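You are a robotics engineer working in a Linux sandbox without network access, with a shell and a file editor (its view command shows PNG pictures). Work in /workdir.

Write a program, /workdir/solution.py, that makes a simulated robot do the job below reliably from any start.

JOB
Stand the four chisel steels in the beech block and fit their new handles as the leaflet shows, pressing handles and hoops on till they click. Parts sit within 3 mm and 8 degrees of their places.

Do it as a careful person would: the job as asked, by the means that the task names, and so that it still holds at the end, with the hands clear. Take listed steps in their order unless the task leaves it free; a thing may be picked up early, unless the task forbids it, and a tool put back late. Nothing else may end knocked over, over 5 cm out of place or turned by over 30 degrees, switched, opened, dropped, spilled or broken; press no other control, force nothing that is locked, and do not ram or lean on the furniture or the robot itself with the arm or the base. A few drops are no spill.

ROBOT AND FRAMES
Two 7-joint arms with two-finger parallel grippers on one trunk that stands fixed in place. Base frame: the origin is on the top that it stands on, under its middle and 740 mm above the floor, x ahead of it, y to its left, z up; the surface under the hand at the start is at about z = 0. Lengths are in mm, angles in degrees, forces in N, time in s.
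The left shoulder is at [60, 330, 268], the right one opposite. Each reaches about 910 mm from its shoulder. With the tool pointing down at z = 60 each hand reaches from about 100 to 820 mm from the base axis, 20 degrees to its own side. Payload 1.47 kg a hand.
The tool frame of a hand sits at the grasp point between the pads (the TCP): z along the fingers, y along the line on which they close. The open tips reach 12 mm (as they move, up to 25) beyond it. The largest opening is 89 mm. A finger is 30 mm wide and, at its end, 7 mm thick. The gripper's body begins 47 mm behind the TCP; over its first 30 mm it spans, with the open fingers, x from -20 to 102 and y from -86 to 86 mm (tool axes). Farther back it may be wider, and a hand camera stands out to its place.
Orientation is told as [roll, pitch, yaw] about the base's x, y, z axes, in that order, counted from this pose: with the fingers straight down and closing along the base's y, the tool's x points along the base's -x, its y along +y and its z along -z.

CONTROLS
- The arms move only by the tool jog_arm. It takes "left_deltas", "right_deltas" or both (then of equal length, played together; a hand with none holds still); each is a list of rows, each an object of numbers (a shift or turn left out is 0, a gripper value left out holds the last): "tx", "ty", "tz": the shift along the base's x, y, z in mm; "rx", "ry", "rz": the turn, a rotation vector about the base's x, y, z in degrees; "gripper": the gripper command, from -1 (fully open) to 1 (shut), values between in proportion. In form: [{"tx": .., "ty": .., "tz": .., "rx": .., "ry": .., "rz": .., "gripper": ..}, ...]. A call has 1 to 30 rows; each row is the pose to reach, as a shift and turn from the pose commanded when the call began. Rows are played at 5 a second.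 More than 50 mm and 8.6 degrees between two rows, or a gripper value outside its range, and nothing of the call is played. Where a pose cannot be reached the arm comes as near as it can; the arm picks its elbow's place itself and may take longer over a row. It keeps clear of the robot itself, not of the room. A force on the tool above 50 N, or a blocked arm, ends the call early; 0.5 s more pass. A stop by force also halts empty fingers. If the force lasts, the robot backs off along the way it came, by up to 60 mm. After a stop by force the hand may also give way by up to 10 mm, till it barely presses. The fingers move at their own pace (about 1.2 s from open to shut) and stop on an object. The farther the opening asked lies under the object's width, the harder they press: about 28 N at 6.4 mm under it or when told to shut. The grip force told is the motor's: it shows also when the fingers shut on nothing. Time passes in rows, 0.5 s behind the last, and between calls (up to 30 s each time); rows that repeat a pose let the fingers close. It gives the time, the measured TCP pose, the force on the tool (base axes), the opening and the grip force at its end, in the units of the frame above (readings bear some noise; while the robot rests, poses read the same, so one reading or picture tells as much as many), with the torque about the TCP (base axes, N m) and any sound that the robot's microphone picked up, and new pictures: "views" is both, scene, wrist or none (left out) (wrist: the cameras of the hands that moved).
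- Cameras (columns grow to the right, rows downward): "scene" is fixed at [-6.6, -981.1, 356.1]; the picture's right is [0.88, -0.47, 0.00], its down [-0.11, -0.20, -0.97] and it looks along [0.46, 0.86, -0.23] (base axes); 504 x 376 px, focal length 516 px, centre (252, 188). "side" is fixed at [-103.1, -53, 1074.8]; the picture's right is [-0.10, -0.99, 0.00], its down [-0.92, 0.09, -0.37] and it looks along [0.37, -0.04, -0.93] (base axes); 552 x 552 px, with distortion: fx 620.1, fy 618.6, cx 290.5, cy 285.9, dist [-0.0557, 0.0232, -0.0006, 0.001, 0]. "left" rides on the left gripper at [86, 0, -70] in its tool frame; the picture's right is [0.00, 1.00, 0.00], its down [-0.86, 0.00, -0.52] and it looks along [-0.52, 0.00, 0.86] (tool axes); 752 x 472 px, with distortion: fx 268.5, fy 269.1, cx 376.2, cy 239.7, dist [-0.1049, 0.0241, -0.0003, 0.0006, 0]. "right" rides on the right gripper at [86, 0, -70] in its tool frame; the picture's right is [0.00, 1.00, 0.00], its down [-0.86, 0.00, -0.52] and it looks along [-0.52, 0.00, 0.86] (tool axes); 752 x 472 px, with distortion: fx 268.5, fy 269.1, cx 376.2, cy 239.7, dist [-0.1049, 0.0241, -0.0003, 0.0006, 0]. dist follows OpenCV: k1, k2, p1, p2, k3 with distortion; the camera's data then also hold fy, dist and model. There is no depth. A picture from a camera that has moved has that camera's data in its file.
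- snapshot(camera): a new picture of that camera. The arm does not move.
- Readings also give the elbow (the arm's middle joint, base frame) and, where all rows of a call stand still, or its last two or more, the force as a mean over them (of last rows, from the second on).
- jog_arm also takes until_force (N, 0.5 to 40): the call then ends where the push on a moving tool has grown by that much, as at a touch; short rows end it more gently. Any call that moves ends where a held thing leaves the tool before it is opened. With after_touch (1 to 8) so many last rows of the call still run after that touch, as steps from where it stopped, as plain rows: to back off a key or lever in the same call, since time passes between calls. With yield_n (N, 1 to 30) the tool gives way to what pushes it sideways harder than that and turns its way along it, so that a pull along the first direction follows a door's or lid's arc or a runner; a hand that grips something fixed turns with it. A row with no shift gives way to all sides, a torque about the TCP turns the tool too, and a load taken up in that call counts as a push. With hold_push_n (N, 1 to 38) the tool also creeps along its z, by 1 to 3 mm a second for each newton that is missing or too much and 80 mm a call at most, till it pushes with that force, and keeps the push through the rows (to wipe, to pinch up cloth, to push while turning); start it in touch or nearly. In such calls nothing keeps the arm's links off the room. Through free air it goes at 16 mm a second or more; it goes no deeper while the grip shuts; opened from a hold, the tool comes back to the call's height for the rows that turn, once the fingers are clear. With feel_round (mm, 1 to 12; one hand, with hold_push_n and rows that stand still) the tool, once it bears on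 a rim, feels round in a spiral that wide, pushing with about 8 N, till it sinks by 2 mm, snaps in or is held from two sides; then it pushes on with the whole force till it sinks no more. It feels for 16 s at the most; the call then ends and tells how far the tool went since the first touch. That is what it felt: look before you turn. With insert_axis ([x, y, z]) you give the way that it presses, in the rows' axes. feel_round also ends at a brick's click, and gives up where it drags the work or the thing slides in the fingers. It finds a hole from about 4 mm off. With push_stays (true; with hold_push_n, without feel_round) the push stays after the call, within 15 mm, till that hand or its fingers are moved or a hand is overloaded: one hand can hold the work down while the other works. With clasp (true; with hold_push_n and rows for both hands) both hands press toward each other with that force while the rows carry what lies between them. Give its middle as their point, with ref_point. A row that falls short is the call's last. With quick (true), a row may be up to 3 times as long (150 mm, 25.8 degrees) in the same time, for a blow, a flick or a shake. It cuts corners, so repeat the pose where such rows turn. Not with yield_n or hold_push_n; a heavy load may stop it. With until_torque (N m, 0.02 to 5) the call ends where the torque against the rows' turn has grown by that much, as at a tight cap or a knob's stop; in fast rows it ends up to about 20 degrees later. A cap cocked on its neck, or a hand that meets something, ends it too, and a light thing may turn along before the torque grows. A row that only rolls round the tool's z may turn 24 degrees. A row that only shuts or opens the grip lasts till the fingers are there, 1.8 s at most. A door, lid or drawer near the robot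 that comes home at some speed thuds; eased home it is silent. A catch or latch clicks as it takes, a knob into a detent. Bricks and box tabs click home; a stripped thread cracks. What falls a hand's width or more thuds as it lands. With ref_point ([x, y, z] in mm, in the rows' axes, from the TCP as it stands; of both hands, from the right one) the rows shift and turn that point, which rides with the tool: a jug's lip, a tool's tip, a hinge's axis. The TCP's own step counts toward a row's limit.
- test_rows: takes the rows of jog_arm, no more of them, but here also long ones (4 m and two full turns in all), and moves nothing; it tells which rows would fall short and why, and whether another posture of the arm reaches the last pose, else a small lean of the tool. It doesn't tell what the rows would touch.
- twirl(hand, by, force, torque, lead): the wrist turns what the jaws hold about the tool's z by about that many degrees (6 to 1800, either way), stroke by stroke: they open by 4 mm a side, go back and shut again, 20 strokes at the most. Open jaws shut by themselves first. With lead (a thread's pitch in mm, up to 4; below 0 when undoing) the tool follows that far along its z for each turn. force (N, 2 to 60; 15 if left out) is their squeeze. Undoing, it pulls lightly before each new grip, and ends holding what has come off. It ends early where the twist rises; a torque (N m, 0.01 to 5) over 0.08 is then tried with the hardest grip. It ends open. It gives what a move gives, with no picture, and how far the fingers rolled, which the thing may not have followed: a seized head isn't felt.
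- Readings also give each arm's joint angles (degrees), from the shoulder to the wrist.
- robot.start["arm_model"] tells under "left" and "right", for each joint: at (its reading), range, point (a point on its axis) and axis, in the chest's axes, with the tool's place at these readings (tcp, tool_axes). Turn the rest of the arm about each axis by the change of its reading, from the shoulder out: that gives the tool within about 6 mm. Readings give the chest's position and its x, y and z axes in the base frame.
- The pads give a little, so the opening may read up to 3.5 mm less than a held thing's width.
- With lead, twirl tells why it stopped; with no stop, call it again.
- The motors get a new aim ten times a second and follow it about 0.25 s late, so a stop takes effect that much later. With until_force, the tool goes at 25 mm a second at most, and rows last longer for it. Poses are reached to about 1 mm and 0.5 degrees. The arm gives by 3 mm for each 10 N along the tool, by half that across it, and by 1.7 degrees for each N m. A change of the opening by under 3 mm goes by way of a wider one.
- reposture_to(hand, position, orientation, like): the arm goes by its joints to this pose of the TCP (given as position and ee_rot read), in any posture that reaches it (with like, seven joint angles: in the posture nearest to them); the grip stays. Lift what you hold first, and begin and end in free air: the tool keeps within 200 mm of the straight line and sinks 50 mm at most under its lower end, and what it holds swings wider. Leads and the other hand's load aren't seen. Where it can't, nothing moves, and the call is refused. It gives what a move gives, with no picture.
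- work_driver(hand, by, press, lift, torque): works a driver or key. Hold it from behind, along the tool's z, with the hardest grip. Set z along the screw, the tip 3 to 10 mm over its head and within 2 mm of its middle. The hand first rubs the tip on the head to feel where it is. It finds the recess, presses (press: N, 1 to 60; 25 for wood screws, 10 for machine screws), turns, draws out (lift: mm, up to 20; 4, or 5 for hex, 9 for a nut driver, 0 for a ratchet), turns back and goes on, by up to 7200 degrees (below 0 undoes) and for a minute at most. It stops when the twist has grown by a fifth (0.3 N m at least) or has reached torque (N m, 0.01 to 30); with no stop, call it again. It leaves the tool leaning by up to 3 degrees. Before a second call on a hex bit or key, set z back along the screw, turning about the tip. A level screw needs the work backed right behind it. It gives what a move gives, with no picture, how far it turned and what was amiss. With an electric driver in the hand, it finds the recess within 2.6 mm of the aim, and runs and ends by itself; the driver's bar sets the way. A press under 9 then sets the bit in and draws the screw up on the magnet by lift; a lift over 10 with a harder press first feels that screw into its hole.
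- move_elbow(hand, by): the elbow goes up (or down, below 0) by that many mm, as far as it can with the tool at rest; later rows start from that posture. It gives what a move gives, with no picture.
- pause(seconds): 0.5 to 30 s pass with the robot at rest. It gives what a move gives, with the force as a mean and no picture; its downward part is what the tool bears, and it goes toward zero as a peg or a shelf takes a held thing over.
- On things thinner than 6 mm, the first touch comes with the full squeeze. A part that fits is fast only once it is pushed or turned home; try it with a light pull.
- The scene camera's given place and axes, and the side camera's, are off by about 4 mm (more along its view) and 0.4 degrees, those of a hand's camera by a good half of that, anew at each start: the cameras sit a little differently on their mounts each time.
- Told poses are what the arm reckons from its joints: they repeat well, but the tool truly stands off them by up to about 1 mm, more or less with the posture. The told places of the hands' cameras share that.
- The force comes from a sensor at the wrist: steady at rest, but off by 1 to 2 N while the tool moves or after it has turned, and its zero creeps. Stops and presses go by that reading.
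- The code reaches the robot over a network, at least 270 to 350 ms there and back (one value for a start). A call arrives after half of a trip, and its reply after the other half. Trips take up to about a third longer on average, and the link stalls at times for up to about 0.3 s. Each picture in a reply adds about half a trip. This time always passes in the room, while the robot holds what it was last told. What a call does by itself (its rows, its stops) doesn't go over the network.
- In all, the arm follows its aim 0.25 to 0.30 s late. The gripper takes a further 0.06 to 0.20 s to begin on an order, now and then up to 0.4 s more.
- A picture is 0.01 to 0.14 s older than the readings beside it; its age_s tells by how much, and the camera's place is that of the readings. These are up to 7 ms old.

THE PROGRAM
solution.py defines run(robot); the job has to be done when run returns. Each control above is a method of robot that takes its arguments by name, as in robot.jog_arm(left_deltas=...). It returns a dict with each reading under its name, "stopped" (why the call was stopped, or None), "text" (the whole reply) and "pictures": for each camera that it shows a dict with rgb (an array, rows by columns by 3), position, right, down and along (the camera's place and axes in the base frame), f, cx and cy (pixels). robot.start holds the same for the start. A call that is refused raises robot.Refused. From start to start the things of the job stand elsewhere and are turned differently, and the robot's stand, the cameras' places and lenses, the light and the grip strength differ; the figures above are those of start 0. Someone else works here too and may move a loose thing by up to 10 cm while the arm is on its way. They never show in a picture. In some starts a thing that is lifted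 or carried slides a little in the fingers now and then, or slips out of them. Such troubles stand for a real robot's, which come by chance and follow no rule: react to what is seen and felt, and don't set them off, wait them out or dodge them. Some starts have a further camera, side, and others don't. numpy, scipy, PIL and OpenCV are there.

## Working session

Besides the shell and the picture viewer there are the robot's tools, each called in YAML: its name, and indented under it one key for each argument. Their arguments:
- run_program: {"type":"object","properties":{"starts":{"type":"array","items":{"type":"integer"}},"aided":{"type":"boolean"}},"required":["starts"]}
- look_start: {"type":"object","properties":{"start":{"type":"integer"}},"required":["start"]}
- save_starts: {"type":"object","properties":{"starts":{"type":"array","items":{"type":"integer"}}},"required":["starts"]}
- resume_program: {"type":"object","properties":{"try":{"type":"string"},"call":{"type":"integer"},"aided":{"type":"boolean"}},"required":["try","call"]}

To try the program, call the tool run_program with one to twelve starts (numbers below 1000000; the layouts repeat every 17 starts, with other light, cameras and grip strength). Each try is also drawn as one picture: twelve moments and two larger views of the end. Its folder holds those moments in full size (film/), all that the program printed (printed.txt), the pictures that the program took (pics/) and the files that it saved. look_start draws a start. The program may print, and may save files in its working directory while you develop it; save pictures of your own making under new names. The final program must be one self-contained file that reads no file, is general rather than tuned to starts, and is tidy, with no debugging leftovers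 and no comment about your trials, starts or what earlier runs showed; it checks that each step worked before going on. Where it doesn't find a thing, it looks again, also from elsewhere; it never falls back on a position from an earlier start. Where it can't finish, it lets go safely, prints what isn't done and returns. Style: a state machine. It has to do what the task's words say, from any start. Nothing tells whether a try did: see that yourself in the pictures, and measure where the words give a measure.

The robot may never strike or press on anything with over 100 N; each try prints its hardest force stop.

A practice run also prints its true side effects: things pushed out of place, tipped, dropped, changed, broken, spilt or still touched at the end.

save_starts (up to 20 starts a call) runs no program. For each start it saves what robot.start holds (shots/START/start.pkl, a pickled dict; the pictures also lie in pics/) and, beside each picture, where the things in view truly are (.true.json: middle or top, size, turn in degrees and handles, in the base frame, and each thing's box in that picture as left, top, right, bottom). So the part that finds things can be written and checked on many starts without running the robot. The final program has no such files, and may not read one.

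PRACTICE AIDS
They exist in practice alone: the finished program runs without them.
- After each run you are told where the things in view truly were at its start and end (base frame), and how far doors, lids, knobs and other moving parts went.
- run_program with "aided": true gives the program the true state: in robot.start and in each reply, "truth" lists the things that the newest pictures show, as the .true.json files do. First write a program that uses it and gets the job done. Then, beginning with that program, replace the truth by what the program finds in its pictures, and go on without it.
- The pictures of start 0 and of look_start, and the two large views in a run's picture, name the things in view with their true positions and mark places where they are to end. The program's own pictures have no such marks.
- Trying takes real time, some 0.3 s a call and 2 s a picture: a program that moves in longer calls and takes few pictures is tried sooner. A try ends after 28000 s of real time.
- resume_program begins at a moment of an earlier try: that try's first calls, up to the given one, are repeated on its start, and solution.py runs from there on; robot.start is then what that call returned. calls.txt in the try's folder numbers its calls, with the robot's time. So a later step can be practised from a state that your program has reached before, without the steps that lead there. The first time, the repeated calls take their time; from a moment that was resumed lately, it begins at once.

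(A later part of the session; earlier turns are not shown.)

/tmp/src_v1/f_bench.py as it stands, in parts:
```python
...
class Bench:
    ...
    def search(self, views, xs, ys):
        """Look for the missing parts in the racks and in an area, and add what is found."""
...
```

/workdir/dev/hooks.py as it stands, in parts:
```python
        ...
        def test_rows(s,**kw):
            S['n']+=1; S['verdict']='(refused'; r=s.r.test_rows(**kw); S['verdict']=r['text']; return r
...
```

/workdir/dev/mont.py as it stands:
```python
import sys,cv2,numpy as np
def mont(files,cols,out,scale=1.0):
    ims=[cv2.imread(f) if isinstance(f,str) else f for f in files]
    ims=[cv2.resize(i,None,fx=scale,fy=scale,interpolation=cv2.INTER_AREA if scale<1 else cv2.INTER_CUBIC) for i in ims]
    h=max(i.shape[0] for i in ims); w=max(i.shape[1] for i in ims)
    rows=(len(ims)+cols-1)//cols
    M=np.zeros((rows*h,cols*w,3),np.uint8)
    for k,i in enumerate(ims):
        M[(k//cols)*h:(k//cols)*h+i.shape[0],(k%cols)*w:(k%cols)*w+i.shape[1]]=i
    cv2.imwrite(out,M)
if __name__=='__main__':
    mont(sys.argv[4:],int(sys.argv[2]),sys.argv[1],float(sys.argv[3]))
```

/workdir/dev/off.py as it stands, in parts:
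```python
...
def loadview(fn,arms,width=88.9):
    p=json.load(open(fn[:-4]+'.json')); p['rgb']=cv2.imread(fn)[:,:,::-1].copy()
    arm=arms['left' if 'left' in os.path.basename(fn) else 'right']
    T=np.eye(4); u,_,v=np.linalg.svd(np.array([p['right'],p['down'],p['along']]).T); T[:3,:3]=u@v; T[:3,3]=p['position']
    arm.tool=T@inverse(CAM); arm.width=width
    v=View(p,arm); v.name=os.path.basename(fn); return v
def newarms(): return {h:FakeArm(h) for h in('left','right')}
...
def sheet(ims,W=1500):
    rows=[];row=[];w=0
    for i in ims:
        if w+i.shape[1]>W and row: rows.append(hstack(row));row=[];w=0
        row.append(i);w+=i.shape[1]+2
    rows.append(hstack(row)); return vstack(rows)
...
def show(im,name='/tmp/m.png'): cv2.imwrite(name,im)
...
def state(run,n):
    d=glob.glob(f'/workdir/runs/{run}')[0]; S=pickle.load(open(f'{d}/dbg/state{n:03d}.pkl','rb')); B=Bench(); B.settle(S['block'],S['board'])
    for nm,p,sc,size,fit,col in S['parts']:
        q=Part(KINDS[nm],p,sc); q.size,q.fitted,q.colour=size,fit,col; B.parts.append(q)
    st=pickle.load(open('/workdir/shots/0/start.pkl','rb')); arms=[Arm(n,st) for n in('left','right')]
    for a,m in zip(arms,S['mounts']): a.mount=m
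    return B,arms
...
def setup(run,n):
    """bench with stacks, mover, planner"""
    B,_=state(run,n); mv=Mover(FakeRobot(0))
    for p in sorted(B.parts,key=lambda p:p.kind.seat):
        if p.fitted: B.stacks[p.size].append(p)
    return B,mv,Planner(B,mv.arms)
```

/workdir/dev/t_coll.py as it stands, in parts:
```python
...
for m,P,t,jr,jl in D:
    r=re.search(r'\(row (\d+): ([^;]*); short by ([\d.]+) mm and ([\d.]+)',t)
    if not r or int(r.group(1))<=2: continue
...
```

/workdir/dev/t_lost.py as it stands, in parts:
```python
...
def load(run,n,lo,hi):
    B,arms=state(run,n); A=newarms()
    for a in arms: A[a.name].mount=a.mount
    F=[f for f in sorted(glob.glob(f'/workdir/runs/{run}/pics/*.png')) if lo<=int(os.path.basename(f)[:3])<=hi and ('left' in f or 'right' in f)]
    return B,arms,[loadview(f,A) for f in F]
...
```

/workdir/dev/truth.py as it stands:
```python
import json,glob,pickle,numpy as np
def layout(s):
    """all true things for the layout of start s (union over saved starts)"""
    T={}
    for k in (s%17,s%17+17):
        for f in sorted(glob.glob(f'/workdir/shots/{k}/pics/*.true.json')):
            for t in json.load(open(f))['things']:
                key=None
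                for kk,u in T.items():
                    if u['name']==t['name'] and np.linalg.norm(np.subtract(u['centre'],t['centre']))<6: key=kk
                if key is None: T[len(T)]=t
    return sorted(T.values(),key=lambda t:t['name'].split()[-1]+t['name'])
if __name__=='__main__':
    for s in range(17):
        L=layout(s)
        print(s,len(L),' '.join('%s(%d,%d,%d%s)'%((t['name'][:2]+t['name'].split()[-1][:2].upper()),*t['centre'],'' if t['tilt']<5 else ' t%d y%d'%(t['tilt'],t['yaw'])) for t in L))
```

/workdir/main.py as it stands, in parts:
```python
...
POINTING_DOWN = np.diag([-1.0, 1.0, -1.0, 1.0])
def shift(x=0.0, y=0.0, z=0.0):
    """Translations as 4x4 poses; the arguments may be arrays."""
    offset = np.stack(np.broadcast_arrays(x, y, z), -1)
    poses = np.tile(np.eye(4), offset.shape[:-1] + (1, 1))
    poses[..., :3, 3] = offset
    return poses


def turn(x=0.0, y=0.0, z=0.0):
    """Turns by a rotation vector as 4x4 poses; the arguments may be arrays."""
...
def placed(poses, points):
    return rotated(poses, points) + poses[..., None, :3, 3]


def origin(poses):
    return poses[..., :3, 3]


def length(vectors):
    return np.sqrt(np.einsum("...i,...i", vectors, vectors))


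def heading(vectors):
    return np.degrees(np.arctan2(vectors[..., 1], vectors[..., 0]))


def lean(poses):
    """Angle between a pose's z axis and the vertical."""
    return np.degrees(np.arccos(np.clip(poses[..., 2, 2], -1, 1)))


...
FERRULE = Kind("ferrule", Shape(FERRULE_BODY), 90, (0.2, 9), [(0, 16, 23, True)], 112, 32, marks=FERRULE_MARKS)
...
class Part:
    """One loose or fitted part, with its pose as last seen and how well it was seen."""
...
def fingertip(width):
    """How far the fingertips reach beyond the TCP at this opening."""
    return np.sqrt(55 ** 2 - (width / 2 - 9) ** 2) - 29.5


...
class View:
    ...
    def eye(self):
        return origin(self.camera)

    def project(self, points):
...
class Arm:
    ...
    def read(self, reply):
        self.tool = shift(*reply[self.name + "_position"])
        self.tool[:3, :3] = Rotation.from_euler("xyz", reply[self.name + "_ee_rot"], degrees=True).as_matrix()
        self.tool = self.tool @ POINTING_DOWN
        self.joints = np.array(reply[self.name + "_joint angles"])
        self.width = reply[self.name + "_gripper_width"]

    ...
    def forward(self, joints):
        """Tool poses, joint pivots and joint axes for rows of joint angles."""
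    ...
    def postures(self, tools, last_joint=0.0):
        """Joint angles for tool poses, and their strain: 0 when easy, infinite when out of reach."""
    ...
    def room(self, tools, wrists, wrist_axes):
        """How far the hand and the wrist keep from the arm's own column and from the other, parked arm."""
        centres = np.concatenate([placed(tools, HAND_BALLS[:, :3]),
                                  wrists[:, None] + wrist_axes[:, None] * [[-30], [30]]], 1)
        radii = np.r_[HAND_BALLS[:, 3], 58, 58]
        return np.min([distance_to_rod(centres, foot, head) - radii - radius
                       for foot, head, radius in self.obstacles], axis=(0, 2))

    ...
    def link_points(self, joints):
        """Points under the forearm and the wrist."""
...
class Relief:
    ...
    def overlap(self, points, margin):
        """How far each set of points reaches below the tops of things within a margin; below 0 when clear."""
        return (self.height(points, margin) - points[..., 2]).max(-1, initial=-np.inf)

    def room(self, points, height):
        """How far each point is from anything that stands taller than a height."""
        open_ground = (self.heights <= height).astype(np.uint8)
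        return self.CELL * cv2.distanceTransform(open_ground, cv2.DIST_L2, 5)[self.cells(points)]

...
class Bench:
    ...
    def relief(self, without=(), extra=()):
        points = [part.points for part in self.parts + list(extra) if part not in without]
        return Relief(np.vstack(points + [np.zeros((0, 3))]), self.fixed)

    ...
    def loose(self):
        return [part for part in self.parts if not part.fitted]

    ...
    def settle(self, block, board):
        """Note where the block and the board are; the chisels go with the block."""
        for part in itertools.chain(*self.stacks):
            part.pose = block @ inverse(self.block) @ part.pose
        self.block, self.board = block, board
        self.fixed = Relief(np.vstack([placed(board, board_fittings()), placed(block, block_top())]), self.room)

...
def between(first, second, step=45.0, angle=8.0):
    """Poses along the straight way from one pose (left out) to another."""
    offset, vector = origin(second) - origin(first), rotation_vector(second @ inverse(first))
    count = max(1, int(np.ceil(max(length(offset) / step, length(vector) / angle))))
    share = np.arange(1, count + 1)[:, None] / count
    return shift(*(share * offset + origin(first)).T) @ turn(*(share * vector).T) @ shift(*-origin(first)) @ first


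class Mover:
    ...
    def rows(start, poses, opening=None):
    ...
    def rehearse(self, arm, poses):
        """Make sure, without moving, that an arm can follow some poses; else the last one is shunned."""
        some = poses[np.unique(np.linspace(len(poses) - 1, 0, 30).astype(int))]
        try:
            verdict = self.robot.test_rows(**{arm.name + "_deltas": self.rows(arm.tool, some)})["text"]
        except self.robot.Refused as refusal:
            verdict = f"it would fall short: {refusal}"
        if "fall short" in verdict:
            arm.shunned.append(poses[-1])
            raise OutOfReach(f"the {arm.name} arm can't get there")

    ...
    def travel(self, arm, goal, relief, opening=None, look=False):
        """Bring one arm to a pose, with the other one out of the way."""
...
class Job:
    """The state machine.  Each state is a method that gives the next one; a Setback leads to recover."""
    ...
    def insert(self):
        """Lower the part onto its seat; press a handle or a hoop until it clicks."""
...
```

```bash
cd /workdir && ls runs/036_start134/dbg/*.pkl | head -20 | xargs -n1 basename | tr '\n' ' '; cat > dev/t_134.py <<'EOF'
from off import *
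B,mv,P=setup('036_start134',197)
part=[p for p in B.loose() if p.kind is FERRULE][0]; print(part.middle)
picks=P.picks(part,np.eye(4),False); print(len(picks))
tools=np.array([r[1] for r in picks]); rel=B.relief([part])
for arm in mv.arms:
    j,s=arm.postures(tools); _,pv,ax=arm.forward(j); room=arm.room(tools,pv[:,5],ax[:,5]); ov=rel.overlap(arm.link_points(j),12)
    reach=length(origin(arm.forward(j)[0])-origin(tools))
    print(arm.name, arm.limits)
    for i in np.argsort(-room)[:14]:
        print('  c%.1f tilt %.0f head %.0f camhead %.0f room %.0f ov %.0f miss %.0f strain %.1f'%(picks[i][0],180-lean(tools[i]),heading(tools[i,:3,2]),heading(tools[i,:3,0]),room[i],ov[i],reach[i],s[i]),j[i].round())
EOF
cd dev && python t_134.py
```

```text
rec.pkl state000.pkl state036.pkl state056.pkl state074.pkl state091.pkl state115.pkl state137.pkl state156.pkl state169.pkl state178.pkl state197.pkl state204.pkl state211.pkl state218.pkl state225.pkl state232.pkl state239.pkl state246.pkl state253.pkl [124.13 280.18   7.96]
25
left [[-172. -113. -172.   42. -100.   10. -172.]
 [ 172.  115.  172.  178.  100.  175.  172.]]
  c13.7 tilt 60 head 135 camhead 135 room 11 ov 4 miss 0 strain 6.6 [ 74.  17. -28. 153.   6.  72. 172.]
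  c12.5 tilt 60 head 135 camhead 135 room 11 ov 4 miss 0 strain 6.6 [ 74.  17. -28. 153.   6.  72. 172.]
  c12.5 tilt 60 head 150 camhead 150 room 11 ov -57 miss 0 strain 6.6 [   2.   17.   28.  153.   -6.   72. -172.]
  c13.7 tilt 60 head 150 camhead 150 room 11 ov -57 miss 0 strain 6.6 [   2.   17.   28.  153.   -6.   72. -172.]
  c15.4 tilt 60 head 120 camhead 120 room 7 ov -58 miss 0 strain 8.4 [ 82.  16. -26. 154.   1.  71. 172.]
  c14.2 tilt 60 head 120 camhead 120 room 7 ov -58 miss 0 strain 8.4 [ 82.  16. -26. 154.   1.  71. 172.]
  c14.2 tilt 60 head 165 camhead 165 room 6 ov -58 miss 0 strain 8.5 [  -7.   16.   26.  154.   -1.   71. -172.]
  c15.4 tilt 60 head 165 camhead 165 room 6 ov -58 miss 0 strain 8.5 [  -7.   16.   26.  154.   -1.   71. -172.]
  c5.7 tilt 30 head 135 camhead -45 room 2 ov -142 miss 2 strain 10.6 [ 41. -25.   1. 178.  -1.  57.  -2.]
  c7.9 tilt 30 head 135 camhead -45 room 2 ov -142 miss 2 strain 10.6 [ 41. -25.   1. 178.  -1.  57.  -2.]
  c6.9 tilt 30 head 150 camhead -30 room 2 ov -131 miss 2 strain 10.7 [ 34. -25.  -1. 178.   1.  57.   2.]
  c5.7 tilt 30 head 150 camhead -30 room 2 ov -131 miss 2 strain 10.7 [ 34. -25.  -1. 178.   1.  57.   2.]
  c9.7 tilt 45 head 150 camhead 150 room 2 ov -99 miss 0 strain 12.5 [ 101.   -8.  -71.  165.   -6.   63. -172.]
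  c10.9 tilt 45 head 150 camhead 150 room 2 ov -99 miss 0 strain 12.5 [ 101.   -8.  -71.  165.   -6.   63. -172.]
right [[-172. -113. -172.   42. -100.   10. -172.]
 [ 172.  115.  172.  178.  100.  175.  172.]]
  c13.7 tilt 60 head 135 camhead 135 room 11 ov 4 miss 0 strain 6.1 [  81.   41.  -15.  109.   99.   60. -143.]
  c12.5 tilt 60 head 135 camhead 135 room 11 ov 4 miss 0 strain 6.1 [  81.   41.  -15.  109.   99.   60. -143.]
  c12.5 tilt 60 head 150 camhead 150 room 11 ov -57 miss 0 strain 3.5 [  71.   47.   -7.   97.   79.   67. -140.]
  c13.7 tilt 60 head 150 camhead 150 room 11 ov -57 miss 0 strain 3.5 [  71.   47.   -7.   97.   79.   67. -140.]
  c15.4 tilt 60 head 120 camhead 120 room 7 ov -58 miss 1 strain inf [  25.   56.   57.  113.  100.   10. -166.]
  c14.2 tilt 60 head 120 camhead 120 room 7 ov -58 miss 1 strain inf [  25.   56.   57.  113.  100.   10. -166.]
  c14.2 tilt 60 head 165 camhead 165 room 6 ov -58 miss 0 strain 5.4 [  68.   55.   -6.   81.   66.   79. -137.]
  c15.4 tilt 60 head 165 camhead 165 room 6 ov -58 miss 0 strain 5.4 [  68.   55.   -6.   81.   66.   79. -137.]
  c9.7 tilt 45 head 150 camhead 150 room 2 ov -99 miss 0 strain 7.9 [  74.   41.   -4.  100.   66.   53. -128.]
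  c10.9 tilt 45 head 150 camhead 150 room 2 ov -99 miss 0 strain 7.9 [  74.   41.   -4.  100.   66.   53. -128.]
  c9.5 tilt 30 head 120 camhead -60 room 0 ov -142 miss 0 strain 9.8 [ 78.  33.   5. 113.  57.  19.  89.]
  c8.3 tilt 30 head 120 camhead -60 room 0 ov -142 miss 0 strain 9.8 [ 78.  33.   5. 113.  57.  19.  89.]
  c7.9 tilt 30 head 135 camhead -45 room -2 ov -141 miss 0 strain inf [ 77.  35.   1. 107.  52.  31.  79.]
  c5.7 tilt 30 head 135 camhead -45 room -2 ov -141 miss 0 strain inf [ 77.  35.   1. 107.  52.  31.  79.]
```

View /workdir/runs/036_start134/film.png

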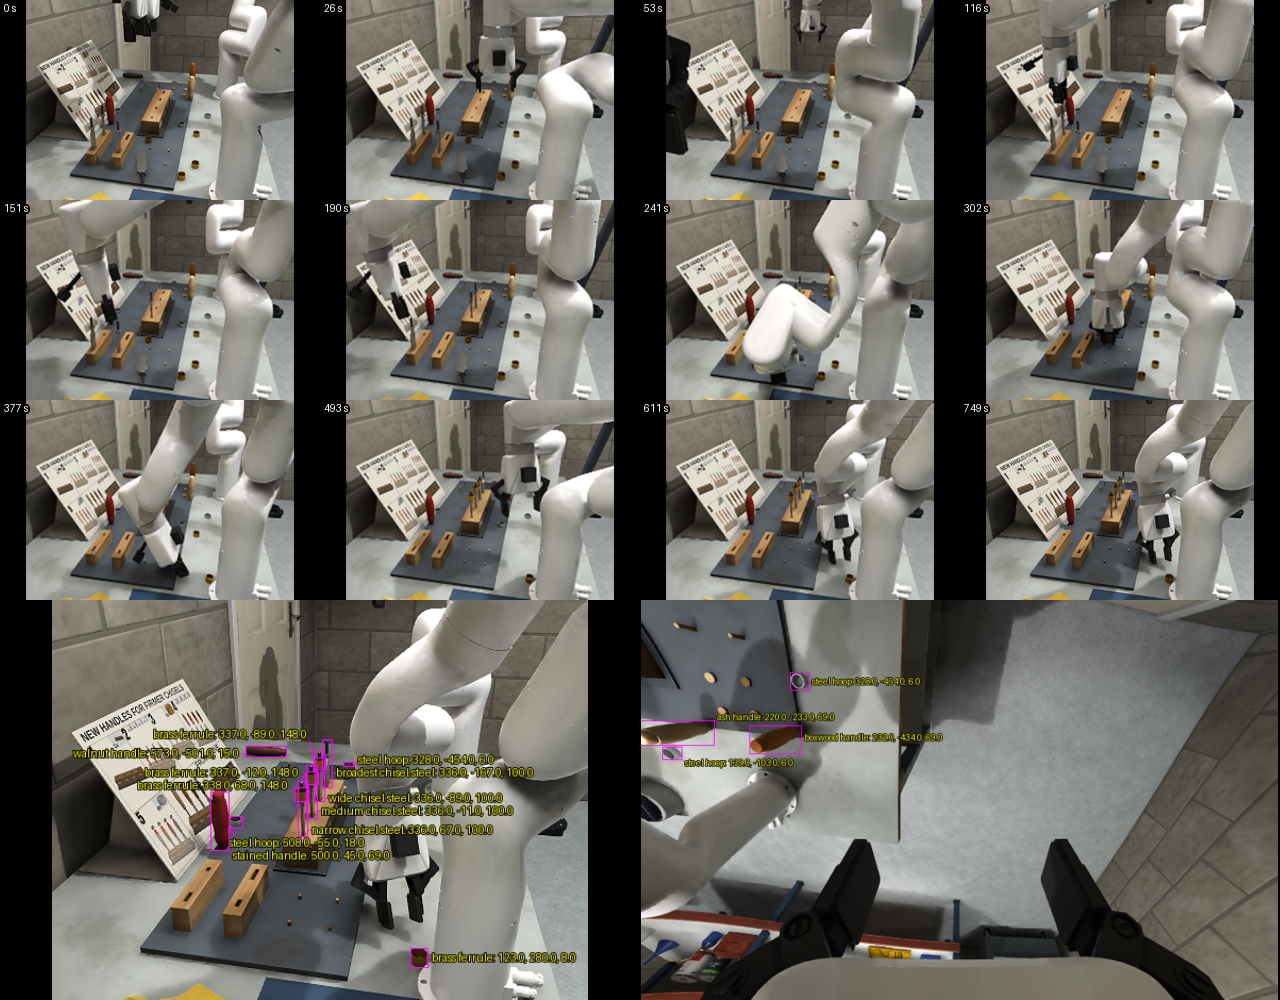

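```bash
cd /workdir && cat dev/resume_sol.py dev/resume.txt; sed -n 193,200p runs/036_start134/calls.txt | cut -c1-200; grep -n '!!' runs/036_start152/log.txt | cut -c1-150 | head; grep -n -B12 -A14 '!!' runs/036_start152/log.txt | head -60 | cut -c1-250
```

```text
import sys,pickle,glob; sys.path.insert(0,'/workdir'); sys.path.insert(0,'/workdir/dev')
import main, hooks
RUN,STATE,*STOP=open('/workdir/dev/resume.txt').read().split()
def run(robot):
    S,log,done=hooks.install(main)
    class R:
        start=pickle.load(open('/workdir/shots/%s/start.pkl'%RUN.split('start')[1],'rb'))
        def __getattr__(s,k): return getattr(robot,k)
    J=main.Job(R()); st=pickle.load(open('/workdir/runs/%s/dbg/state%03d.pkl'%(RUN,int(STATE)),'rb')); B=J.bench
    K={k.name:k for k in main.STEELS+[main.FERRULE,main.HANDLE,main.HOOP]}
    B.settle(st['block'],st['board'])
    for a,m in zip(J.mover.arms,st['mounts']): a.read(robot.start); a.mount=m
    for nm,p,sc,size,fit,col in sorted(st['parts'],key=lambda r:K[r[0]].seat):
        q=main.Part(K[nm],p,sc); q.size,q.fitted,q.colour=size,fit,col; B.parts.append(q)
        if fit: B.stacks[size].append(q)
    J.in_doubt=False; J.surveys=1; J.clicks=-1
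    ch=J.choose
    def choose():
        if STOP and sum(map(len,B.stacks))>=int(STOP[0]): return None
        return ch()
    J.choose=choose
    try: J.run()
    except S['Abort']: print('ABORTED')
    finally: done()
023_start75 89 4
193 425.3 s test_rows
194 427.2 s jog_arm
195 431.6 s jog_arm
196 433.5 s jog_arm
197 435.1 s jog_arm
198 435.7 s test_rows
199 439.7 s jog_arm
200 440.3 s test_rows
18:!! carry: the left arm was stopped: stopped in row 5 (left hand): the held thing left the tool; the commanded pose is now the measured one ('left',
20:!! a 16 mm steel is not where it was
44:!! take: the left arm was stopped: stopped in row 7 (left hand): the held thing left the tool; the commanded pose is now the measured one ('left', 
46:!! a 30 mm steel is not where it was
84:!! Not done: ferrule in slot 1, handle in slot 1, hoop in slot 1, 16 mm steel in slot 2, ferrule in slot 2, handle in slot 2, hoop in slot 2, ferru
6-    fit 10 mm steel 1 0.46 [418.2 285.8  86.9] d [-0.3 -1.4  0. ] lean 1 TRUE[ 0.8 -0.8  1.1] t1 y-90 my y-91
7-   #46 jog_arm 4  [417.2 286.1 154.6] F [-0.2 -0.2  0. ] w 22.8
8-    held 0.62 [-0.3 -0.6  1.3] [-0.   0.9 -5.6] TRUE[ 0.4 -0.3  0.5] t1 y-90 my y-96
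9-    sight_slot 0.80 [-0.2 -0.3  0.1] [-0.  0.  0.]
10-   #54 jog_arm 3 STOP row 22:  [284.6 166.7 166.3] F [-0.1  0.1  0.4] w 6.8
11-    check 0.53 [ 0.5  0.3 30.7] axis [ 0.2 -0.1] [285.1 167.7  99.8] TRUE[-0.1 -0.7  0.2] t0 y-85
12-#56 t147 locate 16 mm steel [338.7 365.9  87.3] -> slot 1
13-    fit 16 mm steel 1 0.58 [338.5 364.6  86.9] d [-0.2 -1.3 -0.4] lean 1 TRUE[0.5 0.4 1.1] t1 y-90 my y-91
14-    plan 16 mm steel left 0.6 fit +0 +0 w 6.6 22.6 z 154.9
15-    fit 16 mm steel 1 0.53 [338.  366.   86.9] d [-0.5  1.4 -0. ] lean 1 TRUE[ 1.  -1.   1.1] t1 y-90 my y-91
16-   #64 jog_arm 4  [337. 367. 155.] F [-0.1 -0.1 -0.1] w 22.8
17-   #68 jog_arm  STOP row 5: the held thing left the tool; the commanded [348.8 310.1 213.6] F [-0.2  0.3  0.2] w 0.0
18:!! carry: the left arm was stopped: stopped in row 5 (left hand): the held thing left the tool; the commanded pose is now the measured one ('left', [5.3, -36.3, -1.3, 151.4, -0.9, 64.5, 3.6], [348.8, 310.1, 213.6], [-0.2, 0.3, 0.2], ['t: 172.0', '
19-#68 t172 recover
20:!! a 16 mm steel is not where it was
21-#70 t176 search_nearby
22-    is_in_place 0.80 [-0.2  0.2  0.3] [-0.  -0.  -0.1]
23-    is_in_place 0.74 [ 0.1 -0.1  0.5] [ 0. -0. -0.]
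24-    found 22 (418,366,0)0.53 han(379,-331,0)0.74 han(280,-195,0)0.72 han(204,-323,88)0.69 han(42,-95,87)0.66 fer(399,161,0)0.76 fer(248,324,0)0.73 fer(130,88,0)0.70 fer(277,430,0)0.65 30 (569,434,85)0.55 hoo(425,-63,0)0.82 hoo(378,115,0)0.81 hoo(5
25-#78 t193 survey
26-    is_in_place 0.84 [ 0.3  0.2 -0.2] [ 0.  0. -0.]
27-    is_in_place 0.80 [ 0.1 -0.2  0. ] [ 0. -0. -0.]
28-    found 22 (418,366,0)0.53 han(379,-331,0)0.74 han(280,-195,0)0.72 han(204,-323,88)0.69 han(42,-95,87)0.66 fer(399,161,0)0.76 fer(248,324,0)0.73 fer(130,88,0)0.70 fer(277,430,0)0.65 30 (569,434,85)0.55 hoo(425,-63,0)0.82 hoo(378,115,0)0.81 hoo(5
29-#112 t278 locate 22 mm steel [418.6 366.2  87.2] -> slot 2
30-    fit 22 mm steel 1 0.50 [418.  367.   86.9] d [-0.6  0.8 -0.3] lean 1 TRUE[ 1.  -2.   1.1] t1 y-90 my y-89
31-    plan 22 mm steel left 0.5 fit +0 +0 w 6.6 22.6 z 154.9
32-    fit 22 mm steel 1 0.52 [418.1 365.7  86.9] d [ 0.1 -1.2  0. ] lean 1 TRUE[ 0.9 -0.7  1.1] t1 y-90 my y-90
33-   #122 jog_arm 4  [417.1 365.5 154.8] F [0.1 0.1 0.1] w 22.8
34-    held 0.61 [ 0.  -0.4  0.2] [-0.1  0.6 -0.6] TRUE[-0.1 -0.3  0.8] t0 y-91 my y-90
35-    sight_slot 0.80 [0.6 0.3 0. ] [ 0. -0.  0.]
36-   #130 jog_arm 3 STOP row 23:  [285.6  10.8 167. ] F [0.  0.  0.1] w 6.8
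37-    check 0.53 [-1.1 -0.3 30.8] axis [-0.9  0. ] [284.2  11.4  99.9] TRUE[-0.2 -0.4  0.1] t1 y-90
38-#132 t355 locate 30 mm steel [569.1 434.3   6.1] -> slot 3
39-    fit 30 mm steel 1 0.51 [568.9 433.6   6. ] d [-0.2 -0.7 -0. ] lean 87 TRUE[ 0.1 -0.6  1. ] t86 y-52
40-    fit 30 mm steel 2 0.57 [568.9 433.8   6.7] d [-0.   0.2  0.6] lean 86 TRUE[ 0.1 -0.8  0.3] t86 y-52
41-    plan 30 mm steel left 11.7 PARK [391.1 -18.5  13. ] -3 -4 w 30 46 z 28.5
42-   #142 jog_arm 4  [568.4 432.6  28.7] F [-0.1  0.1  0.1] w 45.6
43-   #144 jog_arm  STOP row 7: the held thing left the tool; the commanded [568.1 432.4  76.6] F [ 0.1 -0.1 -0.3] w 0.0
44:!! take: the left arm was stopped: stopped in row 7 (left hand): the held thing left the tool; the commanded pose is now the measured one ('left', [-34.5, 21.1, 24.4, 119.6, -16.4, 38.8, -141.0], [568.1, 432.4, 76.6], [0.1, -0.1, -0.3], ['t: 384.3
45-#144 t384 recover
46:!! a 30 mm steel is not where it was
47-#146 t388 search_nearby
48-    is_in_place 0.68 [-0.6 -0.3  0.1] [-0. -0. -0.]
49-    is_in_place 0.72 [0.1 0.1 0.4] [ 0. -0. -0.]
50-    found han(379,-331,0)0.74 han(280,-195,0)0.72 han(204,-323,88)0.69 han(42,-95,87)0.66 fer(399,161,0)0.76 fer(248,324,0)0.73 fer(130,88,0)0.70 fer(277,430,0)0.65 hoo(425,-63,0)0.82 hoo(378,115,0)0.81 hoo(555,-207,0)0.75 hoo(158,2,46)0.68 30 (57
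51-#154 t409 survey
52-    is_in_place 0.82 [-0.4  0.  -0.1] [ 0. -0. -0.]
53-    is_in_place 0.81 [ 0.  -0.   0.2] [ 0. -0. -0.]
54-    found han(379,-331,0)0.74 han(280,-195,0)0.72 han(204,-323,88)0.69 han(42,-95,87)0.66 fer(399,161,0)0.76 fer(248,324,0)0.73 fer(130,88,0)0.70 fer(277,430,0)0.65 hoo(425,-63,0)0.82 hoo(378,115,0)0.81 hoo(555,-207,0)0.75 hoo(158,2,46)0.68 30 (57
55-#187 t490 locate 30 mm steel [573.  422.6   6.9] -> slot 3
56-    fit 30 mm steel 1 0.53 [572.6 422.7   5.7] d [-0.4  0.1 -1.2] lean 85 TRUE[ 0.4 -1.7  1.3] t86 y-60
57-    fit 30 mm steel 2 0.56 [572.9 422.2   6.7] d [ 0.3 -0.5  1.1] lean 86 TRUE[ 0.1 -1.2  0.3] t86 y-60
58-    plan 30 mm steel left 12.5 PARK [391.1 -18.5  13. ] -4 -4 w 30 46 z 28.6
59-   #200 jog_arm 4  [572.3 421.6  28.9] F [-0.2 -0.1  0.1] w 46.0
60-    held 0.75 [0.9 0.8 0.9] [ 0.1 -0.3 -0.6] TRUE[-0.1 -1.5  1. ] t87 y-15 my y-24
--
72-    is_in_place 0.81 [-0.5 -1.  -0. ] [0.  0.  0.1]
73-    is_in_place 0.79 [ 0.2 -0.2  0. ] [ 0. -0.  0.]
74-    found han(379,-331,0)0.74 han(280,-195,0)0.72 han(204,-323,88)0.69 han(42,-95,87)0.66 fer(399,161,0)0.76 fer(248,324,0)0.73 fer(130,88,0)0.70 fer(277,430,0)0.65 hoo(425,-63,0)0.82 hoo(378,115,0)0.81 hoo(555,-207,0)0.75 hoo(158,2,46)0.68 missin
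75-#264 t684 survey
```

View /workdir/runs/036_start152/film.png

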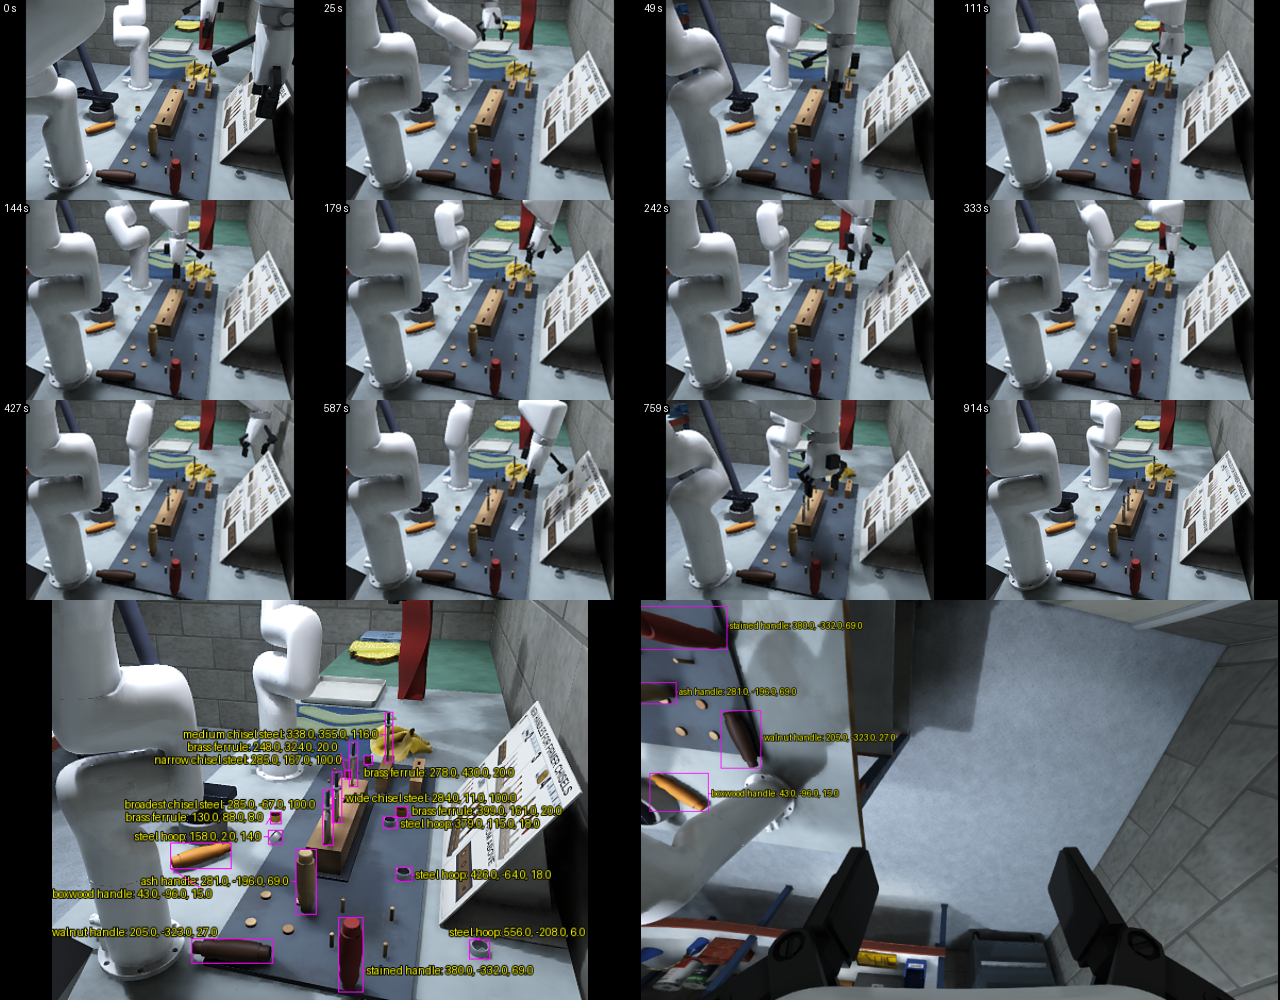

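```bash
cd /workdir && cat > dev/t_152.py <<'EOF'
from off import *
rec=pickle.load(open('/workdir/runs/036_start152/dbg/rec.pkl','rb'))
for r in rec:
    T=r['truth']; T=T.get('things',[]) if isinstance(T,dict) else T
    for t in T:
        if 'medium' in t['name']: print(r['n'],t); break
B,arms=state('036_start152',70)
A=newarms()
for a in arms: A[a.name].mount=a.mount
F=sorted(glob.glob('/workdir/runs/036_start152/pics/07[0-9]_*.png')); print(F)
ims=[]
for f in F:
    v=loadview(f,A); c=v.project(np.array([[338,355,116.]]))[0].astype(int); 
    x0,y0=max(c[0]-90,0),max(c[1]-90,0); im=v.rgb[y0:y0+180,x0:x0+180,::-1]
    if im.size: ims.append(cv2.resize(im,None,fx=2,fy=2,interpolation=cv2.INTER_CUBIC))
show(sheet(ims))
EOF
cd dev && python t_152.py | cut -c1-330 | tail -5
```

```text
132 {'name': 'medium chisel steel', 'centre': [339.0, 355.0, 116.0], 'size': [19.0, 19.0, 144.0], 'yaw': -90.0, 'tilt': 9, 'foot_top_z': [43.0, 189.0]}
205 {'name': 'medium chisel steel', 'centre': [339.0, 355.0, 116.0], 'size': [19.0, 19.0, 144.0], 'yaw': -90.0, 'tilt': 9, 'foot_top_z': [43.0, 189.0]}
227 {'name': 'medium chisel steel', 'centre': [339.0, 355.0, 116.0], 'size': [19.0, 19.0, 144.0], 'yaw': -90.0, 'tilt': 9, 'foot_top_z': [43.0, 189.0]}
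231 {'name': 'medium chisel steel', 'centre': [338.0, 355.0, 116.0], 'size': [19.0, 19.0, 144.0], 'yaw': -90.0, 'tilt': 9, 'foot_top_z': [43.0, 189.0]}
['/workdir/runs/036_start152/pics/073_left.png', '/workdir/runs/036_start152/pics/075_left.png', '/workdir/runs/036_start152/pics/079_left.png']
```

View /tmp/m.png

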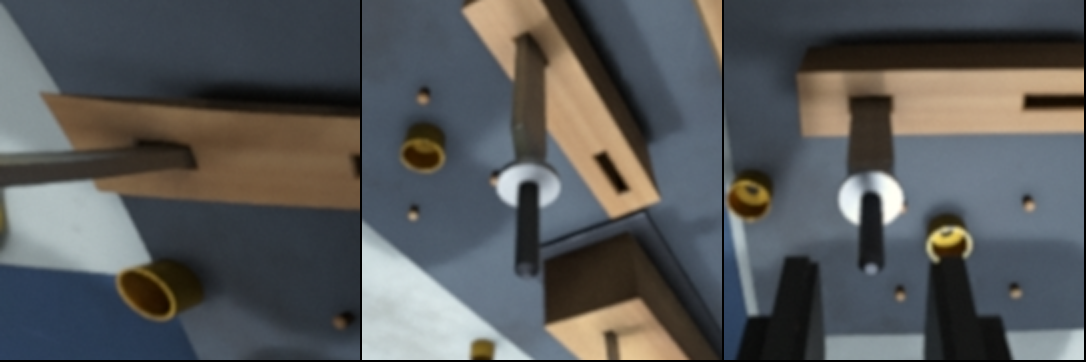

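```bash
cd /workdir && cat > solution.py <<'EOF'
import sys,pickle,glob,re; sys.path.insert(0,'/workdir'); sys.path.insert(0,'/workdir/dev')
import main
from main import *
def run(robot):
    class R:
        start=pickle.load(open('/workdir/shots/0/start.pkl','rb'))
        def __getattr__(s,k): return getattr(robot,k)
    J=main.Job(R()); st=pickle.load(open('/workdir/runs/036_start134/dbg/state197.pkl','rb')); B=J.bench
    K={k.name:k for k in main.STEELS+[main.FERRULE,main.HANDLE,main.HOOP]}
    B.settle(st['block'],st['board'])
    for a,m in zip(J.mover.arms,st['mounts']): a.read(robot.start); a.mount=m
    for nm,p,sc,size,fit,col in sorted(st['parts'],key=lambda r:K[r[0]].seat):
        q=main.Part(K[nm],p,sc); q.size,q.fitted,q.colour=size,fit,col; B.parts.append(q)
    mv=J.mover; F=open('out.txt','w')
    spot=np.array([123.,280,0]); rel=B.relief()
    for arm in mv.arms[::-1]:
      for cam in (0,180):
        # head: heading of the tool's z (toward the column = 142)
        base=shift(215,215,230)@turn(z=142)@turn(y=-40)@turn(z=180*(cam==0))@POINTING_DOWN
        try: mv.travel(arm,base,rel,39)
        except Setback as e: print(arm.name,cam,'travel',e,file=F); continue
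        print(arm.name,'cam',cam,heading(base[:3,0]),heading(base[:3,2]),arm.joints,file=F)
        for tilt in (30,45,60,72):
            out=[]
            for head in (82,112,142,172,202):
                T=shift(*spot)@turn(z=head)@turn(y=-tilt)@turn(z=180*(cam==0))@POINTING_DOWN
                tip=fingertip(23); 
                # pads' lowest corner 2 mm over the ground, under the ring's middle
                c=placed(T,np.array([[15,0,tip],[-15,0,tip]])); low=c[c[:,2].argmin()]
                T=shift(*(spot+[0,0,2.2]-low))@T
                way=np.concatenate([between(arm.tool,shift(*(-60*T[:3,2]))@T,45,12),between(shift(*(-60*T[:3,2]))@T,T,15)])
                try: t=robot.test_rows(**{arm.name+'_deltas':mv.rows(arm.tool,way[-30:])})['text']
                except robot.Refused as e: t='refused fall short '+str(e)
                m=re.search(r'row (\d+): ([^;]*); short by ([\d.]+) mm and ([\d.]+)',t)
                out.append('ok' if 'fall short' not in t else '%s/%d %s %s'%(m.group(1),len(way),m.group(2)[-12:],m.group(3)) if m else t[:60])
                print('   ',t[:400].replace('\n',' '),file=open('verb.txt','a'))
            print('  tilt',tilt,out,file=F)
EOF
```

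```text
(no output)
```

resume_program:
  try: "036_start134"
  call: 197

```text
start 134: the program ran to its end; ended at 506 s after 96 calls; force stops 0; side effects: none; picture: runs/037_start134/film.png
truly, at the start (base frame, mm): narrow chisel steel middle [469.0, 185.0, 88.0], turned -90.0 degrees; brass ferrule middle [175.0, 50.0, 8.0], turned 91.0 degrees; medium chisel steel middle [389.0, 265.0, 88.0], turned -90.0 degrees; brass ferrule middle [166.0, 225.0, 8.0], turned -95.0 degrees; wide chisel steel middle [469.0, 265.0, 88.0], turned -90.0 degrees; brass ferrule middle [332.0, 138.0, 20.0], turned 177.0 degrees; broadest chisel steel middle [318.0, 277.0, 21.0], turned -162.0 degrees; brass ferrule middle [201.0, 285.0, 8.0], turned -17.0 degrees; ash handle middle [220.0, -233.0, 69.0], turned -63.0 degrees; steel hoop middle [508.0, -55.0, 18.0], turned -61.0 degrees; boxwood handle middle [232.0, -434.0, 69.0], turned -16.0 degrees; steel hoop middle [139.0, -103.0, 6.0], turned 72.0 degrees; stained handle middle [500.0, 45.0, 69.0], turned 80.0 degrees; steel hoop middle [235.0, 8.0, 18.0], turned -23.0 degrees; walnut handle middle [573.0, -501.0, 15.0], turned -81.0 degrees; steel hoop middle [328.0, -454.0, 6.0], turned -167.0 degrees
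truly, at the end (base frame, mm): narrow chisel steel middle [336.0, 67.0, 100.0], turned -89.0 degrees; brass ferrule middle [337.0, -89.0, 148.0], turned 105.0 degrees; medium chisel steel middle [336.0, -11.0, 100.0], turned -91.0 degrees; brass ferrule middle [337.0, -12.0, 148.0], turned -96.0 degrees; wide chisel steel middle [336.0, -89.0, 100.0], turned -91.0 degrees; brass ferrule middle [338.0, 68.0, 148.0], turned 162.0 degrees; broadest chisel steel middle [336.0, -167.0, 100.0], turned 90.0 degrees; brass ferrule middle [123.0, 280.0, 8.0], turned -11.0 degrees; ash handle middle [220.0, -233.0, 69.0], turned -63.0 degrees; steel hoop middle [508.0, -55.0, 18.0], turned -61.0 degrees; boxwood handle middle [232.0, -434.0, 69.0], turned -16.0 degrees; steel hoop middle [139.0, -103.0, 6.0], turned 72.0 degrees; stained handle middle [500.0, 45.0, 69.0], turned 80.0 degrees; steel hoop middle [235.0, 8.0, 18.0], turned -23.0 degrees; walnut handle middle [573.0, -501.0, 15.0], turned -81.0 degrees; steel hoop middle [328.0, -454.0, 6.0], turned -167.0 degrees
```

```bash
cd /workdir && cat runs/037_start134/out.txt; sort runs/037_start134/verb.txt | sed 's/[0-9.]\+/N/g' | sort | uniq -c | sort -rn | head -8 | cut -c1-420
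```

```text
right cam 0 141.99999999999997 142.0 [ 21.   18.5  44.9 108.1  32.7  54.3 -97. ]
  tilt 30 ['2/10 he other arm 31.0', '1/8 he other arm 12.0', '1/8 he other arm 12.0', '1/8 he other arm 15.0', '1/10 he other arm 4.0']
  tilt 45 ['2/10 he other arm 13.0', '2/8 he other arm 26.0', '2/8 he other arm 20.0', '2/8 he other arm 31.0', '2/10 he other arm 20.0']
  tilt 60 ["8/11 robot's body 3.0", "9/10 robot's body 10.0", "8/8 robot's body 17.0", "8/9 robot's body 17.0", '5/10 is stretched 23.0']
  tilt 72 ['6/11 he shoulder) 15.0', "10/10 robot's body 14.0", "9/9 robot's body 9.0", "8/9 robot's body 7.0", '4/10 is stretched 4.0']
right cam 180 -38.000000000000014 142.0 [ 37.9  15.3  25.7 107.1  39.6  57.7  78.9]
  tilt 30 ["6/10 robot's body 24.0", "5/8 robot's body 14.0", "5/8 robot's body 7.0", "4/8 robot's body 16.0", "6/10 robot's body 29.0"]
  tilt 45 ["7/10 robot's body 10.0", "6/8 robot's body 5.0", "7/8 robot's body 14.0", "6/8 robot's body 18.0", '6/10 is stretched 25.0']
  tilt 60 ['6/11 he shoulder) 14.0', "9/10 robot's body 9.0", "8/8 robot's body 17.0", "8/9 robot's body 17.0", '5/10 is stretched 22.0']
  tilt 72 ["9/11 robot's body 5.0", "10/10 robot's body 13.0", "9/9 robot's body 8.0", "8/9 robot's body 7.0", '5/10 is stretched 37.0']
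left cam 0 141.99999999999997 142.0 [ -0.2 -23.   33.8 137.1   5.5 102.2 168.1]
  tilt 30 ["6/10 robot's body 25.0", "4/8 robot's body 20.0", "4/8 robot's body 13.0", "4/8 robot's body 41.0", "4/10 robot's body 22.0"]
  tilt 45 ["7/10 robot's body 11.0", "6/8 robot's body 5.0", "7/8 robot's body 14.0", "6/8 robot's body 18.0", "5/10 robot's body 11.0"]
  tilt 60 ["8/11 robot's body 3.0", "9/10 robot's body 9.0", "8/8 robot's body 17.0", "8/9 robot's body 16.0", "7/10 robot's body 8.0"]
  tilt 72 ["6/11 robot's body 9.0", "10/10 robot's body 14.0", "9/9 robot's body 8.0", "8/9 robot's body 7.0", "8/10 robot's body 12.0"]
left cam 180 -38.000000000000014 142.0 [ 27.3 -19.    9.2 137.1   0.9 101.7  -3.4]
  tilt 30 ["6/10 robot's body 25.0", "5/8 robot's body 15.0", "5/8 robot's body 8.0", "4/8 robot's body 16.0", "6/10 robot's body 29.0"]
  tilt 45 ["7/10 robot's body 11.0", "6/8 robot's body 6.0", "7/8 robot's body 15.0", "6/8 robot's body 18.0", "6/10 robot's body 21.0"]
  tilt 60 ["8/11 robot's body 3.0", "9/10 robot's body 10.0", "8/8 robot's body 17.0", "8/9 robot's body 17.0", "7/10 robot's body 9.0"]
  tilt 72 ["9/11 robot's body 6.0", "10/10 robot's body 14.0", "9/9 robot's body 9.0", "8/9 robot's body 7.0", "8/10 robot's body 13.0"]
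      9     left hand would fall short: row N, N, N, N (row N: the arm would meet the robot's body; short by N mm and N degrees; no clear posture reaches the last pose from here)
      8     left hand would fall short: row N, N, N, N, N (row N: the arm would meet the robot's body; short by N mm and N degrees; no clear posture reaches the last pose from here)
      8     left hand would fall short: row N, N (row N: the arm would meet the robot's body; short by N mm and N degrees; no clear posture reaches the last pose from here)
      7     right hand would fall short: row N, N (row N: the arm would meet the robot's body; short by N mm and N degrees; no clear posture reaches the last pose from here)
      7     left hand would fall short: row N, N, N (row N: the arm would meet the robot's body; short by N mm and N degrees; no clear posture reaches the last pose from here)
      4     right hand would fall short: row N, N, N, N (row N: the arm would meet the robot's body; short by N mm and N degrees; no clear posture reaches the last pose from here)
      3     right hand would fall short: row N, N, N, N, N, N, N, N, N (row N: the arm would meet the other arm; short by N mm and N degrees; no clear posture reaches the last pose from here)
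      3     right hand would fall short: row N, N, N, N, N, N, N, N (row N: the arm would meet the other arm; short by N mm and N degrees; no clear posture reaches the last pose from here)
```

```bash
cd /workdir && grep -n -B4 -A1 '!!' runs/036_start162/log.txt | cut -c1-330 | head -70
```

```text
37-   #102 jog_arm 4 STOP row 16:  [444.8 225.7  39.2] F [0.  0.6 1. ] w 45.6
38-    held 0.56 [-0.2  1.8  0.7] [ 0.  -0.3 -0.9] TRUE[-0.2  0.8  0.1] t2 y-72 my y89
39-    sight_slot 0.82 [ 0.1 -0.4 -0. ] [0.  0.  0.1]
40-   #110 jog_arm 3 STOP row 6:  [356.6  34.3 156. ] F [0.  0.1 0.3] w 30.0
41:!! the 30 mm steel stopped 42 mm short of its seat
42-    held 0.68 [0.8 1.7 0.9] [ 0.1 -0.2 13.8] TRUE[ 0.3  1.3 -0.4] t2 y-72 my y-256
--
53-    plan ferrule left 7.0 fit -30 -31 w 23 39 z 33.5
54-    fit ferrule 1 0.68 [162.8 365.3   8. ] d [-0.3 -0.1 -0. ] lean 0 TRUE[0.2 1.7 0. ] t0
55-   #132 jog_arm 4  [162.7 366.   33.6] F [0.1 0.  0.2] w 39.2
56-   #134 jog_arm   out of reach, approached as far as the arm can: row 2 (row 2: the arm would meet the robot's body; short by 11.0 mm and 0.0 degrees) [163.1 364.8  47. ] F [ 0.2  0.2 -0.2] w 23.2
57:!! take: the left arm fell short of its goal ('left', [-15.2, -24.7, -10.6, 174.4, -1.8, 59.9, 8.0], [163.1, 364.8, 47.0], [0.2, 0.2, -0.2], ['t: 326.4', 'left_gripper_width: 23.2', 'left_grip_force: 25.1', "left hand out of reach, approached as far as the arm can: row 2 (row 2: the arm would meet the robot's body; short by 1
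58-#134 t326 recover
59-#134 t326 try_again
60-   #135 jog_arm   out of reach, approached as far as the arm can: row 1 (row 1: the arm would meet the robot's body; short by 5.0 mm and 0.0 degrees) [163.2 364.9  46.9] F [ 0.4  0.  -0.3] w 23.2
61:!! try_again: the left arm fell short of its goal ('left', [-15.2, -24.7, -10.6, 174.4, -1.8, 59.8, 8.0], [163.2, 364.9, 46.9], [0.4, 0.0, -0.3], ['t: 327.7', 'left_gripper_width: 23.2', 'left_grip_force: 24.3', "left hand out of reach, approached as far as the arm can: row 1 (row 1: the arm would meet the robot's body; short
62-#135 t328 recover
63-#135 t328 try_again
64-   #136 jog_arm   out of reach, approached as far as the arm can: row 1 (row 1: the arm would meet the robot's body; short by 5.0 mm and 0.0 degrees) [163.2 364.9  46.9] F [ 0.2  0.1 -0.3] w 23.2
65:!! try_again: the left arm fell short of its goal ('left', [-15.2, -24.7, -10.6, 174.4, -1.8, 59.8, 8.0], [163.2, 364.9, 46.9], [0.2, 0.1, -0.3], ['t: 328.8', 'left_gripper_width: 23.2', 'left_grip_force: 25.1', "left hand out of reach, approached as far as the arm can: row 1 (row 1: the arm would meet the robot's body; short
66-#136 t329 recover
67-#136 t329 try_again
68-   #137 jog_arm   out of reach, approached as far as the arm can: row 1 (row 1: the arm would meet the robot's body; short by 5.0 mm and 0.0 degrees) [163.2 364.9  46.9] F [ 0.1  0.1 -0.2] w 23.2
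69:!! try_again: the left arm fell short of its goal ('left', [-15.2, -24.7, -10.6, 174.4, -1.8, 59.8, 8.0], [163.2, 364.9, 46.9], [0.1, 0.1, -0.2], ['t: 330.0', 'left_gripper_width: 23.2', 'left_grip_force: 24.9', "left hand out of reach, approached as far as the arm can: row 1 (row 1: the arm would meet the robot's body; short
70-#137 t330 recover
71-#137 t330 try_again
72-   #138 jog_arm   out of reach, approached as far as the arm can: row 1 (row 1: the arm would meet the robot's body; short by 5.0 mm and 0.0 degrees) [163.2 364.9  46.9] F [ 0.1  0.  -0.3] w 23.2
73:!! try_again: the left arm fell short of its goal ('left', [-15.2, -24.7, -10.6, 174.4, -1.8, 59.8, 8.0], [163.2, 364.9, 46.9], [0.1, 0.0, -0.3], ['t: 331.1', 'left_gripper_width: 23.2', 'left_grip_force: 24.6', "left hand out of reach, approached as far as the arm can: row 1 (row 1: the arm would meet the robot's body; short
74-#138 t331 recover
75-#138 t331 try_again
76-   #139 jog_arm   out of reach, approached as far as the arm can: row 1 (row 1: the arm would meet the robot's body; short by 5.0 mm and 0.0 degrees) [163.2 364.9  46.9] F [ 0.2  0.  -0.1] w 23.2
77:!! try_again: the left arm fell short of its goal ('left', [-15.2, -24.7, -10.6, 174.4, -1.8, 59.8, 8.0], [163.2, 364.9, 46.9], [0.2, 0.0, -0.1], ['t: 332.3', 'left_gripper_width: 23.2', 'left_grip_force: 24.9', "left hand out of reach, approached as far as the arm can: row 1 (row 1: the arm would meet the robot's body; short
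78-#139 t332 recover
--
81-   #140 jog_arm 3 STOP row 7:  [163.4 365.5  33.5] F [ 0.1 -0.3  0.6] w 23.2
82-#142 t338 locate ferrule [162.9 364.9  21.4] -> slot 0
83-    fit ferrule 1 0.23 [162.7 363.8  21.7] d [-0.2 -1.1  0.3] lean 1 TRUE[  1.3   2.2 -13.7] t0
84-    fit ferrule 2 0.27 [163.4 363.7  22.7] d [ 0.5 -1.2  1.2] lean 3 TRUE[  0.6   2.3 -14.7] t0
85:!! a ferrule is not where it was
86-#146 t347 search_nearby
--
218-    plan hoop right 1.8 fit +0 +1 w 27.6 43.6 z 28.1
219-    fit hoop 1 0.82 [ 436.6 -296.3    6.3] d [-1.  -0.2  0. ] lean 0 TRUE[ 0.4  1.3 -0.3] t0
220-   #413 jog_arm 4  [ 436.5 -296.4   28.9] F [-0.1 -0.1  0.2] w 43.6
221-   #417 jog_arm  STOP row 10: the held thing left the tool; the commande heard: thud [410.5 -96.9 249.1] F [-1.1  1.7  1. ] w 0.0
222:!! carry: the right arm was stopped: stopped in row 10 (right hand): the held thing left the tool; the commanded pose is now the measured one ('right', [-5.1, -13.2, 36.4, 124.8, 7.3, 65.4, 1.1], [410.5, -96.9, 249.1], [-1.1, 1.7, 1.0], ['t: 976.8', 'left_gripper_width: 43.6', 'left_grip_force: 0.1', 'right_gripper_width: 0.
223-#417 t977 recover
224:!! a hoop is not where it was
225-#419 t981 search_nearby
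--
272-    sight_chisel 0.71 [ -1.5   0.7 178.3] axis [-0.2  0.1] [333.1 188.3 248.4] TRUE[0.9 0.7 0.6] t0
273-    sight_slot 0.79 [-0.1  0.8 -0. ] [-0.  0.  0.]
274-    sight_chisel 0.70 [ -1.8   0.2 178.3] axis [-0.4  0. ] [332.7 110.6 248.5] TRUE[1.3 0.4 0.5] t0
275-#529 t1247 finish
276:!! All four chisels are fitted.
```

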